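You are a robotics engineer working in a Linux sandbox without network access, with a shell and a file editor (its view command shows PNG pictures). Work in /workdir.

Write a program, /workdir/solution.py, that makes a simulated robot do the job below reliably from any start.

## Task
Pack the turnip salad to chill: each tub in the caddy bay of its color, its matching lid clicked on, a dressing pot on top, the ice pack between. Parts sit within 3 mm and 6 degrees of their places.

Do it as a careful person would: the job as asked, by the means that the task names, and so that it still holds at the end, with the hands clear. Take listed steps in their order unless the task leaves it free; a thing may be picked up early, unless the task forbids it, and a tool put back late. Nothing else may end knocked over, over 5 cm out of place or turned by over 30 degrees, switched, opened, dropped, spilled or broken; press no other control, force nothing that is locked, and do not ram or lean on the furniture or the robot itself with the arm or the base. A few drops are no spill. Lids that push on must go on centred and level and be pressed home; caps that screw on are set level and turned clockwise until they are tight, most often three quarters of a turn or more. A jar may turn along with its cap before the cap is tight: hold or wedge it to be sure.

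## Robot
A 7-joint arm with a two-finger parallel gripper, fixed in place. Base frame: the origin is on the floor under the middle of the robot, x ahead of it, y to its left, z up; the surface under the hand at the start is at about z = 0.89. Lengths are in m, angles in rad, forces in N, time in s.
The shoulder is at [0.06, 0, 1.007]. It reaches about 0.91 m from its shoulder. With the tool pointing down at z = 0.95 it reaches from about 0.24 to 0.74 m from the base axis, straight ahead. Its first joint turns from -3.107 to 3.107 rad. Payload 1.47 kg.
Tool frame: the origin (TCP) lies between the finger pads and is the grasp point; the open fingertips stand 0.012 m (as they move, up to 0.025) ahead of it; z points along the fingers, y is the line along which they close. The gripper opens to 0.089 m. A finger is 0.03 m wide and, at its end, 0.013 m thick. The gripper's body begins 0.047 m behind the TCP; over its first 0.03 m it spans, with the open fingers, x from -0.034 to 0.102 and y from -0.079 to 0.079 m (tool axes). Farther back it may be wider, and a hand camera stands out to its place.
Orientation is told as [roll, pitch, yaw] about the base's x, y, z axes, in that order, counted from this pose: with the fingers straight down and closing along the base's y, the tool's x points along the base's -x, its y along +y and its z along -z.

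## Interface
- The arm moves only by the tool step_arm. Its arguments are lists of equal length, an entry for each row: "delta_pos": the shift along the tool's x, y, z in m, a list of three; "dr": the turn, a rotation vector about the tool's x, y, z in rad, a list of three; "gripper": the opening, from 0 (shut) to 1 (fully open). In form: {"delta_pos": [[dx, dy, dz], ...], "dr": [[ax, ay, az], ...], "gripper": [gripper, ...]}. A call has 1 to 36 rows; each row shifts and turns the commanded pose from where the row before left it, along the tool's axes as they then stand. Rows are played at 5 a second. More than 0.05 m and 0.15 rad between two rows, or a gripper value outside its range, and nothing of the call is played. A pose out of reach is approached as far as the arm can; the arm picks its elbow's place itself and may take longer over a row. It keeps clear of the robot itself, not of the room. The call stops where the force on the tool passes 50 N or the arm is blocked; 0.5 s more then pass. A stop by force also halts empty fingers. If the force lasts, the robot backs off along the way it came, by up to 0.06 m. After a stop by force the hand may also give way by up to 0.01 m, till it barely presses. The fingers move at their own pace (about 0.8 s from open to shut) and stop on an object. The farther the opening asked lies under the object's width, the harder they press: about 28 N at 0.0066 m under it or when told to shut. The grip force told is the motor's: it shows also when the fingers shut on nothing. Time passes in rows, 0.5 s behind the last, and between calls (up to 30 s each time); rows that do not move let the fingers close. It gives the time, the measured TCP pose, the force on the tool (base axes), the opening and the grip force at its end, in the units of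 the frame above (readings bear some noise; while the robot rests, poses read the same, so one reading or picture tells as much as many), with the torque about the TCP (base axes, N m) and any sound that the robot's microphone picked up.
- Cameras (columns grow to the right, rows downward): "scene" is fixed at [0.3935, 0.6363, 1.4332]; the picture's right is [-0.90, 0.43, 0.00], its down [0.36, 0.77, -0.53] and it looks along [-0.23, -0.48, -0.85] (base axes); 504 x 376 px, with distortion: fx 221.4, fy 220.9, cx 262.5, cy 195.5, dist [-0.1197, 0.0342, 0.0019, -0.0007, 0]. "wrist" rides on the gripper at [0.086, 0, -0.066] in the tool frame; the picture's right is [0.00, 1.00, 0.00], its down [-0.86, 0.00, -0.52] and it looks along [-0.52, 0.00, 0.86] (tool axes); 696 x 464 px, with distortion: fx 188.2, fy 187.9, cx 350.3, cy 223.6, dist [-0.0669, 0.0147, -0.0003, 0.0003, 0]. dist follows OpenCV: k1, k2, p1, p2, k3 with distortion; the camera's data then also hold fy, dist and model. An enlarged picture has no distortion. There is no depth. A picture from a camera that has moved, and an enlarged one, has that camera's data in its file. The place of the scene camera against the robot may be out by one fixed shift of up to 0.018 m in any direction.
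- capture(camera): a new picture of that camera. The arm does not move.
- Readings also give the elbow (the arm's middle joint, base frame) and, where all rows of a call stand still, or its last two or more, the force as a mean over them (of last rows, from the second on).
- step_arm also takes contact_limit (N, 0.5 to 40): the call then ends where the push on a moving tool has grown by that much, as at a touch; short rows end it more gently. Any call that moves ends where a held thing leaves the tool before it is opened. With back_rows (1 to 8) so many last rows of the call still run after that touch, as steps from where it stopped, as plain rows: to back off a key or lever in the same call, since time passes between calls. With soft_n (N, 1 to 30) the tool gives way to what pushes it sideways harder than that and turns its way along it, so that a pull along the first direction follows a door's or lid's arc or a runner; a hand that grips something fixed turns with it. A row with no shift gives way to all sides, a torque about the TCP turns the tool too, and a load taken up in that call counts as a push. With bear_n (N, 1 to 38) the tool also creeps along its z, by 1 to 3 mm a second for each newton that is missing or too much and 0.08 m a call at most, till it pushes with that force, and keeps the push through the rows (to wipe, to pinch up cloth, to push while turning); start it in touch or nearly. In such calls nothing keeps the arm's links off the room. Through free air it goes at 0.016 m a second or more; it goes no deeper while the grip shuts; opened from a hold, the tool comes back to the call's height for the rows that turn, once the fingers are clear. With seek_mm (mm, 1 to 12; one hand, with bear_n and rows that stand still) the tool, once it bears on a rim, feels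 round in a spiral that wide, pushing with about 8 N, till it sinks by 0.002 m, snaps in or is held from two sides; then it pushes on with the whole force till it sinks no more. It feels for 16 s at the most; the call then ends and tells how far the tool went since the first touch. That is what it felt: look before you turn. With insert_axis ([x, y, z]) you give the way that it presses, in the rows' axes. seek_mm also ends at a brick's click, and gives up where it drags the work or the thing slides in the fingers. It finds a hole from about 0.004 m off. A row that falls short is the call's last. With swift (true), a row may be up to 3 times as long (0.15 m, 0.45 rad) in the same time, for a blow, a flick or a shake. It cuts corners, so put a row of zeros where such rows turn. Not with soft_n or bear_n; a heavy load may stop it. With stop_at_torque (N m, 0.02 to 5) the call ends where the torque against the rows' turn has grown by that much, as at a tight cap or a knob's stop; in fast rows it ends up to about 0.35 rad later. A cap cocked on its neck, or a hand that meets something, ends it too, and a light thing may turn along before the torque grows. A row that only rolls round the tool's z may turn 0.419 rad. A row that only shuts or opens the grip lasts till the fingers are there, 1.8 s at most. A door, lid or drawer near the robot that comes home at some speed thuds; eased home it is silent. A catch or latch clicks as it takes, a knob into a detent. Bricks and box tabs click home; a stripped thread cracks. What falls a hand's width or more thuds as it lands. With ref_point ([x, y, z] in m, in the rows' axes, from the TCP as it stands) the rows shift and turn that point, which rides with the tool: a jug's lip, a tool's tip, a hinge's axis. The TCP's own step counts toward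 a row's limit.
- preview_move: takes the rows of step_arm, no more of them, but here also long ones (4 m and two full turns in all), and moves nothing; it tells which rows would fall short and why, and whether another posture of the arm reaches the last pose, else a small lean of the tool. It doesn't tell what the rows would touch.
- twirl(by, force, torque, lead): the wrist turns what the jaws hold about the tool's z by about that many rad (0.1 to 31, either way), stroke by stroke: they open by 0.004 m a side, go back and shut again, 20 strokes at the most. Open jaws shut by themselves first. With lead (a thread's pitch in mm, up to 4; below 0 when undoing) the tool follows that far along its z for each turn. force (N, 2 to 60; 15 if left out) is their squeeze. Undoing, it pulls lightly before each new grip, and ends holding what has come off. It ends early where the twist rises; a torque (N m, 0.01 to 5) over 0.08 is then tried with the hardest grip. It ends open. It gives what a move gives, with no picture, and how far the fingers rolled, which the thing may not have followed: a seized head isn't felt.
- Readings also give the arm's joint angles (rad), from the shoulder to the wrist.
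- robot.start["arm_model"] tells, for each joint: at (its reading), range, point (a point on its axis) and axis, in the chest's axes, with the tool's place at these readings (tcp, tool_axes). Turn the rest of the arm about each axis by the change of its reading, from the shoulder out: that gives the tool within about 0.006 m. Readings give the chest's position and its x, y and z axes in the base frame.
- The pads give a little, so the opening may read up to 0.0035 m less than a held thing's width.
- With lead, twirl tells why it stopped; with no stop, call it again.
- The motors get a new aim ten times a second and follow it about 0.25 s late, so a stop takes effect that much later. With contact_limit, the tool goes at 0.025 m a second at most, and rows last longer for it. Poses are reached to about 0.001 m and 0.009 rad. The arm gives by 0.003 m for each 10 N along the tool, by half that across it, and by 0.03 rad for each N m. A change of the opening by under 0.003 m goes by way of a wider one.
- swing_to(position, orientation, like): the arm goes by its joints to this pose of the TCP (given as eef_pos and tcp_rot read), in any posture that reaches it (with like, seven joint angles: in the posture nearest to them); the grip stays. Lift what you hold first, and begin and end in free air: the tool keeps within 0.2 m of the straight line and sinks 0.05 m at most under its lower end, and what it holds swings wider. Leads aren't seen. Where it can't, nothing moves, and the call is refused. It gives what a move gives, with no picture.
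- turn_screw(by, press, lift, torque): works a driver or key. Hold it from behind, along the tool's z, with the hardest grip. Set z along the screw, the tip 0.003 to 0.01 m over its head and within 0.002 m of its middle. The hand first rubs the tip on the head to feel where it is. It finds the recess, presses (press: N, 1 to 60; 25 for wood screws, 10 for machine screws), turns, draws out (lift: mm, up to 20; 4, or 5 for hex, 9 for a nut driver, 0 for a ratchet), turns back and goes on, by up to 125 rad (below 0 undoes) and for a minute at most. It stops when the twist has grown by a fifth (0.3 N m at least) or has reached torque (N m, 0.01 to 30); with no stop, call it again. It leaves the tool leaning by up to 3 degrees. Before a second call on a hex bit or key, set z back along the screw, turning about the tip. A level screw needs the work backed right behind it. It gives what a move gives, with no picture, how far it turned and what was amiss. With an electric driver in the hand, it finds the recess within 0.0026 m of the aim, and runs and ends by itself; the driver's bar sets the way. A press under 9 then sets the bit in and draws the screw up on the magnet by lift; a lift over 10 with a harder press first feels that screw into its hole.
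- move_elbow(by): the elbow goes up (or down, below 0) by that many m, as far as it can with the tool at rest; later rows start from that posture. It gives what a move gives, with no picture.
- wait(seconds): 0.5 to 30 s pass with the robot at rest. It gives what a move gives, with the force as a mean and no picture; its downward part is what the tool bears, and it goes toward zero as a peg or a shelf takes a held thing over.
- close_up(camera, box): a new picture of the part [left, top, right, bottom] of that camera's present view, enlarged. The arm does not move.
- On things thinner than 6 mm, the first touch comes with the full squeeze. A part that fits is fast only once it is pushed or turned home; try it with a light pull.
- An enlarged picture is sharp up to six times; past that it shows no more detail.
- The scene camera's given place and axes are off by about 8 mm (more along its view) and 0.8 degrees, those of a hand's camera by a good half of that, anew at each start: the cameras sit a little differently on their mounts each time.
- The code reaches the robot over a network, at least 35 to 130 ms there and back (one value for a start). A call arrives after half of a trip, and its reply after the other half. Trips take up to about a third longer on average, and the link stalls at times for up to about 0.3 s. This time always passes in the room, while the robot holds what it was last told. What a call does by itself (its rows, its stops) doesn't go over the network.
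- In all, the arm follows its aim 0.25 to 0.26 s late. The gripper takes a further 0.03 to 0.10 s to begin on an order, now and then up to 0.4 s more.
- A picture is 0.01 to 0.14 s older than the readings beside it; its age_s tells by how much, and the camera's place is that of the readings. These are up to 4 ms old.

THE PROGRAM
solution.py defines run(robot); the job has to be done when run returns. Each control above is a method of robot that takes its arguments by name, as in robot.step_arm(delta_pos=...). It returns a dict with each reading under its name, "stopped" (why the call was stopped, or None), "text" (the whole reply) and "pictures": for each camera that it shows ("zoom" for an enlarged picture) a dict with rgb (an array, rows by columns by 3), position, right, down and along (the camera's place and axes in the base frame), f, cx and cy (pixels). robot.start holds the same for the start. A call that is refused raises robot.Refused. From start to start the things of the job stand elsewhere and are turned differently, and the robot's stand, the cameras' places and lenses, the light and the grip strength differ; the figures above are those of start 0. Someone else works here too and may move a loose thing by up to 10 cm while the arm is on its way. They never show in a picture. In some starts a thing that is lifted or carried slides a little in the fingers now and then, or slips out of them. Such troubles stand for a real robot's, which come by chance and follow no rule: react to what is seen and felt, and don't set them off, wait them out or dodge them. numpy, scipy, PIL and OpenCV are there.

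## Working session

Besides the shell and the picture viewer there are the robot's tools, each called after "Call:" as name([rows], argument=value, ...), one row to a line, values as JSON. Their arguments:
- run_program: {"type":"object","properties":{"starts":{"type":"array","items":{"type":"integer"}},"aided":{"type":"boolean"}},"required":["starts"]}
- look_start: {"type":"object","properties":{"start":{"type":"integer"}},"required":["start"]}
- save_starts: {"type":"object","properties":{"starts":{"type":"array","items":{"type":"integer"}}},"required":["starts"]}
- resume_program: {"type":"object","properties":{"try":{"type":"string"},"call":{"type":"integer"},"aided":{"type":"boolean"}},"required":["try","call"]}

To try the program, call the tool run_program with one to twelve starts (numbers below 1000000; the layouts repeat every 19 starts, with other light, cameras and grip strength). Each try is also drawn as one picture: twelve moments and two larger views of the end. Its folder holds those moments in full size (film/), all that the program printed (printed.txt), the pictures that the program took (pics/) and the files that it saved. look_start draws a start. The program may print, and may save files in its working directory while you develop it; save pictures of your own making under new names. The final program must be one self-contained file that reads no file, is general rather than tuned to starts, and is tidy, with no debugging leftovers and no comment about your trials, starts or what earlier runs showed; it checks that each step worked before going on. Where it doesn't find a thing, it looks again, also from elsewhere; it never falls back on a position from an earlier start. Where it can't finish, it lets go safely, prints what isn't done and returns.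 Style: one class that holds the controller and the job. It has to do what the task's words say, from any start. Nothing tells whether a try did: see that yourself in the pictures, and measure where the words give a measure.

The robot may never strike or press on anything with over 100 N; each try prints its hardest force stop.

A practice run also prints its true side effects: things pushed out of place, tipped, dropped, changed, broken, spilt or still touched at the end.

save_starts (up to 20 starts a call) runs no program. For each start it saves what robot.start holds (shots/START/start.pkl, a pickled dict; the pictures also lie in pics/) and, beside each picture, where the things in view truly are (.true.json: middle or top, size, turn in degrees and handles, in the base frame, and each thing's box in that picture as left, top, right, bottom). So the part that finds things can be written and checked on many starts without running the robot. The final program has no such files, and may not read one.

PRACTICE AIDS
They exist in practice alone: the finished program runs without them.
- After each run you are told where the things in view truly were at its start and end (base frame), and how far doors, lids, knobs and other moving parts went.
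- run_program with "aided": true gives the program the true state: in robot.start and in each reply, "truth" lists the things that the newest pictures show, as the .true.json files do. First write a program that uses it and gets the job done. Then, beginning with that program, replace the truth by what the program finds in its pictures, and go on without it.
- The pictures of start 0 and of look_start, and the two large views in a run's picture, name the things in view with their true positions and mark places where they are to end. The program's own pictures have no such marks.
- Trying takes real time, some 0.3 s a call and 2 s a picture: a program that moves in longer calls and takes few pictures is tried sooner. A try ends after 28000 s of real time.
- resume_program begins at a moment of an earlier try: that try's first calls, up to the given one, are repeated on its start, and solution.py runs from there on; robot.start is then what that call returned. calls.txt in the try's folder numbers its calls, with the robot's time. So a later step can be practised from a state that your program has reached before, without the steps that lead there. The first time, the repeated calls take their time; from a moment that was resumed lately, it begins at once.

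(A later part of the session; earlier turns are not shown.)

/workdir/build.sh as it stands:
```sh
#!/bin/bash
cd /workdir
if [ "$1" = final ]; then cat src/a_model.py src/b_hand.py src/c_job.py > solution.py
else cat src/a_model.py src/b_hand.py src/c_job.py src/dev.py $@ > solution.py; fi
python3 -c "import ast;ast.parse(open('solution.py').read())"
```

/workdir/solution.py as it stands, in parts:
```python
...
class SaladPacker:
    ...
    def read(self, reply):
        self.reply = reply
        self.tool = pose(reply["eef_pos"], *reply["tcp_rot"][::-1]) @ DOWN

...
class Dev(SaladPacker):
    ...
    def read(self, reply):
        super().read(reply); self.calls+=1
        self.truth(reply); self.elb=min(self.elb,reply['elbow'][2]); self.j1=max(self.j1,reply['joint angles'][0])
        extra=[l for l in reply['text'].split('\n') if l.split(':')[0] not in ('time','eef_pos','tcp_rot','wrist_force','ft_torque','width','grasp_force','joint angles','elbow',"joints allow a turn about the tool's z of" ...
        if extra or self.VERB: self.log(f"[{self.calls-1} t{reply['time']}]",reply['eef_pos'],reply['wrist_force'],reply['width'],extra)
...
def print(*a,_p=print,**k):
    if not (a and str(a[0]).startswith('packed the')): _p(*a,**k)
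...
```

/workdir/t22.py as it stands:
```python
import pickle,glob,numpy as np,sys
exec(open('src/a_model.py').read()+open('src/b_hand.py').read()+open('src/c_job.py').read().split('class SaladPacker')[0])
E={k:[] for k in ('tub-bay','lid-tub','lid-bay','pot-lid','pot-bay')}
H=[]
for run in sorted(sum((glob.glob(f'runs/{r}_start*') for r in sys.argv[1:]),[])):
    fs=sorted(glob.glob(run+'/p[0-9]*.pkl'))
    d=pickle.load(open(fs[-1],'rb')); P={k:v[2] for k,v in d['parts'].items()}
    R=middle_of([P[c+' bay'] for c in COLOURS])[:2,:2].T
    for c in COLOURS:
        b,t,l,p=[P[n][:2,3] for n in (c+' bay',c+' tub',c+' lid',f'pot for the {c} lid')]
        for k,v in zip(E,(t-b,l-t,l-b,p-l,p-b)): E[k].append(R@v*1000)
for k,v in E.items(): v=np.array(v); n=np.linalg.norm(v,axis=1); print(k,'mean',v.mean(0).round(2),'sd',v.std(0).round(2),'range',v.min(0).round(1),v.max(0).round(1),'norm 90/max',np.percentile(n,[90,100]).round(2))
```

```bash
cd /workdir && python3 t22.py 024 && python3 t21.py 024; grep -c . runs/024_start400/log.txt; grep -E "lower|snap|TROUBLE|STEP|update .* lid" runs/024_start401/log.txt | cut -c1-200 | head -90
```

```text
tub-bay mean [ 0.21 -0.13] sd [0.3  0.38] range [-0.3 -0.6] [0.6 0.4] norm 90/max [0.74 0.86]
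lid-tub mean [-0.21  0.14] sd [0.54 0.8 ] range [-1.  -1.4] [0.7 1.4] norm 90/max [1.61 1.75]
lid-bay mean [0.01 0.01] sd [0.26 0.63] range [-0.5 -1. ] [0.4 0.9] norm 90/max [0.98 1.1 ]
pot-lid mean [-0.18  0.26] sd [0.55 0.45] range [-1.  -0.5] [0.7 0.9] norm 90/max [0.94 1.1 ]
pot-bay mean [-0.17  0.27] sd [0.47 0.93] range [-0.7 -1.4] [0.7 1.3] norm 90/max [1.51 1.56]
024_start400 tub [1.7 1.5 0.8 1.1] pot [1.7 1.  1.  1.1] ice [-2.1  0.9] seen [-1.8  1. ] lids mid [-0.4  0.1] bays mid [-0.4  0.2]
024_start401 tub [0.7 0.7 0.7 0.8] pot [1.5 1.6 1.5 0.7] ice [-0.7 -0.7] seen [-0.7 -0.9] lids mid [-0.2 -0.3] bays mid [-0.2 -0.5]
tub mean [-0.52  0.03] sd [0.71 0.61] max 1.74
lid mean [-0.52  0.03] sd [0.71 0.61] max 1.74
pot mean [-0.43  0.1 ] sd [0.71 1.03] max 1.74
ice mean [-1.39  0.07] sd [0.68 0.78] max 2.24
icebel mean [-0.97  0.18] sd [0.41 0.59] max 1.59
seatbel mean [0.01 0.01] sd [0.02 0.1 ] max 0.12
118
STEP locate ice pack True call 23 t 51.2 cpu 20 elb 1.28 j1 1.74
STEP prepare  True call 23 t 51.2 cpu 20 elb 1.28 j1 1.74
  lower True off [0.6 0.5 0.3] F [-1.0, -0.6, -0.7] [-0.03, 0.03, 0.0]
STEP pack red tub True call 55 t 89.5 cpu 24 elb 1.28 j1 1.74
  lower False off [-0.3  0.7 15.6] F [0.0, 0.2, 0.2] [0.0, -0.04, 0.01]
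  lower False off [ 0.1  0.2 14.2] F [0.5, -1.0, -1.0] [-0.01, -0.02, 0.0]
  lower True off [ 0.4  0.1 -0.2] F [0.2, -0.5, -1.5] [-0.01, 0.0, 0.03]
STEP pack yellow tub True call 106 t 151.1 cpu 31 elb 1.18 j1 1.74
  lower True off [-0.2 -0.7 -0.1] F [-0.9, -0.6, -1.3] [0.01, 0.04, -0.02]
STEP pack green tub True call 134 t 184.2 cpu 34 elb 1.18 j1 1.74
  lower True off [ 0.  -0.4 -0. ] F [0.9, 1.3, 0.7] [-0.05, -0.02, -0.02]
STEP pack blue tub True call 161 t 218.4 cpu 37 elb 1.18 j1 1.74
  p34 update red lid True sc 0.95 sp 0.07 z 0.8941 tilt 0.0 err [0.1 0.7 0.4] yaw 0.1 truetilt 0
[190 t253.6] [0.3721, 0.4393, 0.9787] [-4.0, -4.1, 14.3] 0.0378 ['heard: snap']
  lower True off [-0.4  0.   0.6] F [0.1, 2.0, 5.7] [0.01, 0.04, -0.05]
  p38 update red lid True sc 0.96 sp 0.07 z 0.9433 tilt 0.0 err [ 0.5 -0.7 -0.4] yaw 0.2 truetilt 0
STEP pack red lid True call 199 t 261.4 cpu 42 elb 1.18 j1 1.74
  p39 update yellow lid True sc 0.86 sp 0.07 z 0.8941 tilt 0.0 err [-0.1  0.1  0.4] yaw 0.1 truetilt 0
[224 t298.4] [0.4486, 0.3623, 0.9792] [-2.1, -2.5, 15.0] 0.0379 ['heard: snap']
  lower True off [-0.2 -0.3 -0.7] F [-0.9, 3.2, 9.5] [-0.1, 0.1, -0.02]
  p43 update yellow lid True sc 0.87 sp 0.07 z 0.9433 tilt 0.0 err [ 0.3 -0.1 -0.4] yaw 0.5 truetilt 0
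STEP pack yellow lid True call 236 t 308.6 cpu 49 elb 1.18 j1 1.74
  p44 update green lid True sc 0.99 sp 0.07 z 0.8941 tilt 0.0 err [-0.1 -0.7  0.4] yaw 0.1 truetilt 0
[258 t336.4] [0.2914, 0.3562, 0.9787] [-3.4, -3.5, 16.1] 0.0373 ['heard: snap']
  lower True off [0.3 0.5 0.3] F [2.1, 2.3, 7.7] [-0.03, -0.04, 0.0]
  p48 update green lid True sc 1.00 sp 0.07 z 0.9433 tilt 0.0 err [ 0.1 -0.3 -0.4] yaw 0.2 truetilt 0
STEP pack green lid True call 266 t 343.5 cpu 51 elb 1.18 j1 1.74
  p49 update blue lid True sc 0.93 sp 0.07 z 0.8941 tilt 0.0 err [ 0.1 -0.8  0.4] yaw 0.1 truetilt 0
[288 t371.4] [0.3687, 0.279, 0.9799] [-4.5, -2.0, 14.7] 0.0372 ['heard: snap']
  lower True off [ 0.4  1.  -0.1] F [2.3, -2.5, 8.1] [-0.09, 0.11, 0.05]
  p53 update blue lid True sc 0.99 sp 0.07 z 0.9433 tilt 0.0 err [ 0.3 -0.4 -0.4] yaw -0.4 truetilt 0
STEP pack blue lid True call 297 t 379.3 cpu 54 elb 1.18 j1 1.74
  p54 update pot for the red lid True sc 1.00 sp 0.09 z 0.8941 tilt 0.0 err [ 0.2 -0.1  0.1] yaw 0.0 truetilt 0
  p56 update red lid True sc 0.97 sp 0.07 z 0.9433 tilt 0.0 err [ 0.6 -0.3 -0.4] yaw 0.3 truetilt 0
  lower True off [0.4 0.6 0.9] F [-0.4, -0.2, 0.5] [-0.06, -0.04, 0.01]
  p58 update pot for the red lid True sc 1.00 sp 0.10 z 0.9539 tilt 0.0 err [-0.2 -0.1 -0.1] yaw 0.0 truetilt 0
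STEP pack pot for the red lid True call 321 t 412.2 cpu 61 elb 1.18 j1 1.74
  p59 update pot for the yellow lid True sc 1.00 sp 0.09 z 0.8941 tilt 0.0 err [-0.2  0.3  0.1] yaw 0.0 truetilt 0
  p61 update yellow lid True sc 0.88 sp 0.07 z 0.9433 tilt 0.0 err [ 0.3 -0.2 -0.4] yaw 0.6 truetilt 0
  lower True off [-1.6 -0.2  0.6] F [-0.6, 1.1, 1.5] [0.05, 0.02, 0.03]
  p63 update pot for the yellow lid True sc 0.99 sp 0.11 z 0.9539 tilt 0.0 err [-0.1 -0.2 -0.1] yaw 0.0 truetilt 0
STEP pack pot for the yellow lid True call 349 t 449.3 cpu 69 elb 1.18 j1 1.74
  p64 update pot for the green lid True sc 1.00 sp 0.10 z 0.8941 tilt 0.0 err [-0.  -0.6  0.1] yaw 0.0 truetilt 0
  p66 update green lid True sc 0.99 sp 0.07 z 0.9433 tilt 0.0 err [-0.2  0.  -0.4] yaw 0.2 truetilt 0
  lower True off [-0.4 -0.9  0.7] F [0.6, 0.0, 0.4] [0.0, -0.02, -0.01]
  p68 update pot for the green lid True sc 1.00 sp 0.10 z 0.9539 tilt 0.0 err [ 0.4 -0.3 -0.1] yaw 0.0 truetilt 0
STEP pack pot for the green lid True call 370 t 476.6 cpu 74 elb 1.18 j1 1.74
  p69 update pot for the blue lid True sc 0.99 sp 0.09 z 0.8941 tilt 0.0 err [0.2 0.4 0.1] yaw 0.0 truetilt 0
  p71 update blue lid True sc 0.99 sp 0.07 z 0.9433 tilt 0.0 err [ 0.5 -0.4 -0.4] yaw -0.4 truetilt 0
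  lower True off [0.7 0.9 0.9] F [-0.2, 0.6, 0.7] [0.01, 0.03, 0.03]
  p73 update pot for the blue lid True sc 1.00 sp 0.11 z 0.9539 tilt 0.0 err [ 0.1  0.1 -0.1] yaw 0.0 truetilt 0
STEP pack pot for the blue lid True call 400 t 512.4 cpu 79 elb 1.18 j1 1.74
  p74 update red lid True sc 0.97 sp 0.07 z 0.9433 tilt 0.0 err [-0.3 -0.  -0.4] yaw 0.3 truetilt 0
  p75 update yellow lid True sc 0.93 sp 0.08 z 0.9433 tilt 0.0 err [-0.4 -0.5 -0.4] yaw 0.4 truetilt 0
  p76 update green lid True sc 1.00 sp 0.07 z 0.9433 tilt 0.0 err [-0.2 -0.1 -0.4] yaw 0.1 truetilt 0
  p77 update blue lid True sc 0.99 sp 0.07 z 0.9433 tilt 0.0 err [ 0.4  0.1 -0.4] yaw -0.2 truetilt 0
  lower True off [-0.8 -0.3  0.4] F [-0.2, 0.5, -1.6] [-0.12, -0.05, 0.0]
STEP pack ice pack True call 430 t 546.0 cpu 82 elb 1.18 j1 1.74
  p82 update pot for the red lid True sc 1.00 sp 0.10 z 0.9539 tilt 0.0 err [-0.5 -0.2 -0.1] yaw 0.0 truetilt 0
  p83 update pot for the yellow lid True sc 0.98 sp 0.11 z 0.9539 tilt 0.0 err [-0.4 -0.  -0.1] yaw 0.0 truetilt 0
  p84 update pot for the green lid True sc 1.00 sp 0.22 z 0.9539 tilt 0.0 err [ 0.3 -0.3 -0.1] yaw 0.0 truetilt 0
  p85 update pot for the blue lid True sc 1.00 sp 0.13 z 0.9539 tilt 0.0 err [-0.1  0.1 -0.1] yaw 0.0 truetilt 0
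STEP inspect  True call 440 t 554.3 cpu 83 elb 1.18 j1 1.74
STEP withdraw  True call 441 t 555.8 cpu 83 elb 1.18 j1 1.74
```

```bash
cd /workdir && sed -n '/STEP pack red tub/,/STEP pack yellow tub/p' runs/024_start401/log.txt | cut -c1-260; sed -n 56,110p runs/024_start401/calls.txt | cut -c1-200; grep -h "lower False" runs/02[0-4]_*/log.txt | cut -c1-150
```

```text
STEP pack red tub True call 55 t 89.5 cpu 24 elb 1.28 j1 1.74
  p15 update yellow tub True sc 1.00 sp 0.10 z 0.8941 tilt 0.0 err [ 0.2 -0.2  0.1] yaw -0.0 truetilt 0
  p17 update yellow bay True sc 1.00 sp 0.09 z 0.8993 tilt 0.0 err [-0.5  0.1  0.3] yaw 0.1 truetilt 0
  p18 grip yellow tub d [-1.  -0.   0.2] [ 0.2 -0.5  0.1] pitch 0.09 err [ 0.8 -0.8 -0.3] yaw -0.3 truetilt 0
  lower False off [-0.3  0.7 15.6] F [0.0, 0.2, 0.2] [0.0, -0.04, 0.01]
  p19 update yellow bay True sc 0.94 sp 0.13 z 0.8993 tilt 0.0 err [-0.7 -0.3  0.3] yaw 0.0 truetilt 0
  p20 grip yellow tub d [-0.1 -0.   0. ] [ 0.1 -0.   0. ] pitch 0.1 err [ 0.1 -0.3 -0.4] yaw -0.3 truetilt 1
  lower False off [ 0.1  0.2 14.2] F [0.5, -1.0, -1.0] [-0.01, -0.02, 0.0]
  p21 update yellow bay True sc 0.95 sp 0.14 z 0.8993 tilt 0.0 err [-0.4 -0.   0.3] yaw 0.0 truetilt 0
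  p22 grip yellow tub d [ 0. -0.  0.] [-0.  0.  0.] pitch 0.1 err [ 0.7 -0.7 -0.7] yaw 0.2 truetilt 1
  lower True off [ 0.4  0.1 -0.2] F [0.2, -0.5, -1.5] [-0.01, 0.0, 0.03]
  p23 update yellow tub True sc 0.82 sp 0.10 z 0.8993 tilt 0.0 err [-0.4 -0.   0.3] yaw 0.3 truetilt 0
STEP pack yellow tub True call 106 t 151.1 cpu 31 elb 1.18 j1 1.74
56 92.7 s step_arm
57 92.8 s close_up
58 94.5 s step_arm
59 94.6 s close_up
60 97.0 s step_arm
61 97.7 s step_arm
62 98.5 s step_arm
63 100.1 s step_arm
64 105.5 s step_arm
65 105.8 s close_up
66 107.9 s step_arm
67 108.1 s close_up
68 111.0 s step_arm
69 111.8 s step_arm
70 112.6 s step_arm
71 113.3 s step_arm
72 114.1 s step_arm
73 114.9 s step_arm
74 115.6 s step_arm
75 116.4 s step_arm
76 117.8 s step_arm
77 118.7 s step_arm
78 120.7 s step_arm
79 120.8 s close_up
80 123.2 s step_arm
81 123.3 s close_up
82 126.5 s step_arm
83 127.3 s step_arm
84 128.1 s step_arm
85 128.8 s step_arm
86 129.6 s step_arm
87 131.0 s step_arm
88 132.0 s step_arm
89 133.9 s step_arm
90 134.0 s close_up
91 136.1 s step_arm
92 136.2 s close_up
93 139.1 s step_arm
94 139.9 s step_arm
95 140.7 s step_arm
96 141.5 s step_arm
97 142.2 s step_arm
98 143.2 s step_arm
99 144.0 s step_arm
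100 144.8 s step_arm
101 146.1 s step_arm
102 147.3 s step_arm
103 148.7 s step_arm
104 149.9 s step_arm
105 151.1 s step_arm
106 151.2 s close_up
107 154.1 s step_arm
108 154.2 s close_up
109 155.8 s step_arm
110 155.9 s close_up
  lower False off [-0.   0.1  4.4] F [0.1, 0.1, 0.2] [0.03, 0.03, -0.01]
  lower False off [ 0.4  0.9 13.6] F [0.4, -0.1, 0.9] [-0.01, -0.01, -0.01]
  lower False off [-1.2  1.4 12.7] F [-0.6, 1.6, 1.0] [0.0, 0.0, 0.0]
  lower False off [1.  0.6 6. ] F [-0.5, 0.1, 0.3] [0.0, 0.02, 0.03]
  lower False off [-0.1  0.7 15.7] F [-0.3, -0.9, -1.4] [0.01, 0.01, 0.02]
  lower False off [ 0.8  0.2 15.4] F [0.0, -0.2, -3.0] [-0.02, 0.01, -0.02]
  lower False off [ 0.2 -0.3 13.7] F [0.9, 0.6, -1.0] [-0.04, 0.01, -0.01]
  lower False off [ 0.3 -0.  14.2] F [0.0, 0.4, -0.3] [0.02, 0.03, 0.01]
  lower False off [-0.1 -1.   5.1] F [0.2, 0.7, -1.7] [0.01, 0.0, 0.0]
  lower False off [ 1.2 -0.2 15.3] F [-0.9, 0.2, -2.3] [0.01, 0.01, 0.01]
  lower False off [-0.3  0.7 15.6] F [0.0, 0.2, 0.2] [0.0, -0.04, 0.01]
  lower False off [ 0.1  0.2 14.2] F [0.5, -1.0, -1.0] [-0.01, -0.02, 0.0]
```

```bash
cd /workdir && rm -rf src_v6 && cp -r src src_v6 && ./build.sh final && awk 'length>120{print FILENAME": "FNR": "length}' solution.py; wc -l solution.py; python3 -m pyflakes solution.py 2>&1 | head; grep -nE "open\(|pickle|truth|start [0-9]|trial|debug|TODO" solution.py; python3 - <<'E'
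import ast,re
s=open('solution.py').read()
t=ast.parse(s)
names=[n.name for n in ast.walk(t) if isinstance(n,(ast.FunctionDef,))]+[x.id for n in t.body if isinstance(n,ast.Assign) for tt in n.targets for x in ast.walk(tt) if isinstance(x,ast.Name)]
print([n for n in names if len(re.findall(r'\b'+n+r'\b',s))<2])
E
```

```text
1174 solution.py
python3.13: No module named pyflakes
['__init__']
```

Call:
run_program(starts=[1000,1001])

```text
start 1000: the program ran to its end; ended at 515 s after 380 calls; force stops 0; side effects: none; picture: runs/025_start1000/film.png
truly, at the start (base frame, m): stoneware caddy middle [0.412, 0.243, 0.905], turned -44.0 degrees; red salad tub middle [0.138, 0.417, 0.92], turned 139.0 degrees; dressing pot middle [0.197, 0.337, 0.913], turned -46.0 degrees; yellow salad tub middle [0.12, 0.583, 0.92], turned -45.0 degrees; dressing pot middle [0.231, 0.37, 0.913], turned -46.0 degrees; green salad tub middle [0.211, 0.49, 0.92], turned -46.0 degrees; dressing pot middle [0.264, 0.403, 0.913], turned -46.0 degrees; blue salad tub middle [0.054, 0.519, 0.92], turned -47.0 degrees; dressing pot middle [0.298, 0.436, 0.913], turned -46.0 degrees; ice pack middle [0.538, 0.134, 0.937], turned 46.0 degrees; red tub lid middle [0.755, 0.007, 0.904], turned 148.0 degrees; yellow tub lid middle [0.675, -0.062, 0.904], turned -44.0 degrees; green tub lid middle [0.577, 0.031, 0.904], turned -43.0 degrees; blue tub lid middle [0.642, 0.099, 0.904], turned -42.0 degrees
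truly, at the end (base frame, m): stoneware caddy middle [0.412, 0.243, 0.905], turned -44.0 degrees; red salad tub middle [0.412, 0.323, 0.925], turned 136.0 degrees; dressing pot middle [0.332, 0.239, 0.973], turned -76.0 degrees; yellow salad tub middle [0.491, 0.248, 0.925], turned -44.0 degrees; dressing pot middle [0.491, 0.247, 0.973], turned -72.0 degrees; green salad tub middle [0.332, 0.239, 0.925], turned -44.0 degrees; dressing pot middle [0.412, 0.324, 0.973], turned -76.0 degrees; blue salad tub middle [0.41, 0.163, 0.925], turned -44.0 degrees; dressing pot middle [0.41, 0.163, 0.973], turned -75.0 degrees; ice pack middle [0.412, 0.243, 0.942], turned 136.0 degrees; red tub lid middle [0.412, 0.323, 0.954], turned 136.0 degrees; yellow tub lid middle [0.491, 0.248, 0.954], turned -44.0 degrees; green tub lid middle [0.332, 0.239, 0.954], turned -44.0 degrees; blue tub lid middle [0.41, 0.163, 0.954], turned -44.0 degrees; sponge middle [0.693, 0.212, 0.906]; lid tray middle [0.636, 0.04, 0.896], turned -44.0 degrees
truly, parts that move: processor speed dial turns from 0 (shut) to 100 (open) degrees: 0 at the start, 0 to 0 on the way, 0 at the end
packed the red tub
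packed the yellow tub
packed the green tub
packed the blue tub
packed the red lid
packed the yellow lid
packed the green lid
packed the blue lid
packed the pot for the red lid
packed the pot for the yellow lid
packed the pot for the green lid
packed the pot for the blue lid
packed the ice pack
everything is packed

start 1001: the program ran to its end; ended at 500 s after 380 calls; force stops 0; side effects: none; picture: runs/025_start1001/film.png
truly, at the start (base frame, m): stoneware caddy middle [0.334, 0.323, 0.905], turned -45.0 degrees; red salad tub middle [0.099, 0.474, 0.92], turned -42.0 degrees; dressing pot middle [0.153, 0.387, 0.913], turned -44.0 degrees; yellow salad tub middle [0.068, 0.631, 0.92], turned -43.0 degrees; dressing pot middle [0.186, 0.421, 0.913], turned -44.0 degrees; green salad tub middle [0.163, 0.54, 0.92], turned -44.0 degrees; dressing pot middle [0.218, 0.455, 0.913], turned -44.0 degrees; blue salad tub middle [0.004, 0.565, 0.92], turned -45.0 degrees; dressing pot middle [0.251, 0.489, 0.913], turned -44.0 degrees; ice pack middle [0.461, 0.213, 0.937], turned 40.0 degrees; red tub lid middle [0.647, 0.063, 0.904], turned -51.0 degrees; yellow tub lid middle [0.574, 0.003, 0.904], turned -50.0 degrees; green tub lid middle [0.488, 0.107, 0.904], turned -49.0 degrees; blue tub lid middle [0.561, 0.167, 0.904], turned -48.0 degrees; lid tray middle [0.547, 0.109, 0.896], turned -50.0 degrees; sponge middle [0.622, 0.283, 0.906]
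truly, at the end (base frame, m): stoneware caddy middle [0.334, 0.323, 0.905], turned -45.0 degrees; red salad tub middle [0.337, 0.402, 0.925], turned -45.0 degrees; dressing pot middle [0.337, 0.402, 0.973], turned -74.0 degrees; yellow salad tub middle [0.414, 0.326, 0.925], turned -45.0 degrees; dressing pot middle [0.414, 0.326, 0.973], turned -74.0 degrees; green salad tub middle [0.255, 0.322, 0.925], turned -45.0 degrees; dressing pot middle [0.332, 0.244, 0.973], turned -74.0 degrees; blue salad tub middle [0.332, 0.244, 0.925], turned -45.0 degrees; dressing pot middle [0.255, 0.322, 0.973], turned -44.0 degrees; ice pack middle [0.334, 0.324, 0.942], turned 135.0 degrees; red tub lid middle [0.337, 0.402, 0.954], turned -45.0 degrees; yellow tub lid middle [0.414, 0.326, 0.954], turned -45.0 degrees; green tub lid middle [0.255, 0.322, 0.954], turned -45.0 degrees; blue tub lid middle [0.332, 0.244, 0.954], turned -45.0 degrees; sponge middle [0.622, 0.283, 0.906]; lid tray middle [0.547, 0.109, 0.896], turned -50.0 degrees
truly, parts that move: processor speed dial turns from 0 (shut) to 100 (open) degrees: 0 at the start, 0 to 0 on the way, 0 at the end
packed the red tub
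packed the yellow tub
packed the green tub
packed the blue tub
packed the red lid
packed the yellow lid
packed the green lid
packed the blue lid
packed the pot for the red lid
packed the pot for the yellow lid
packed the pot for the green lid
packed the pot for the blue lid
packed the ice pack
everything is packed
```

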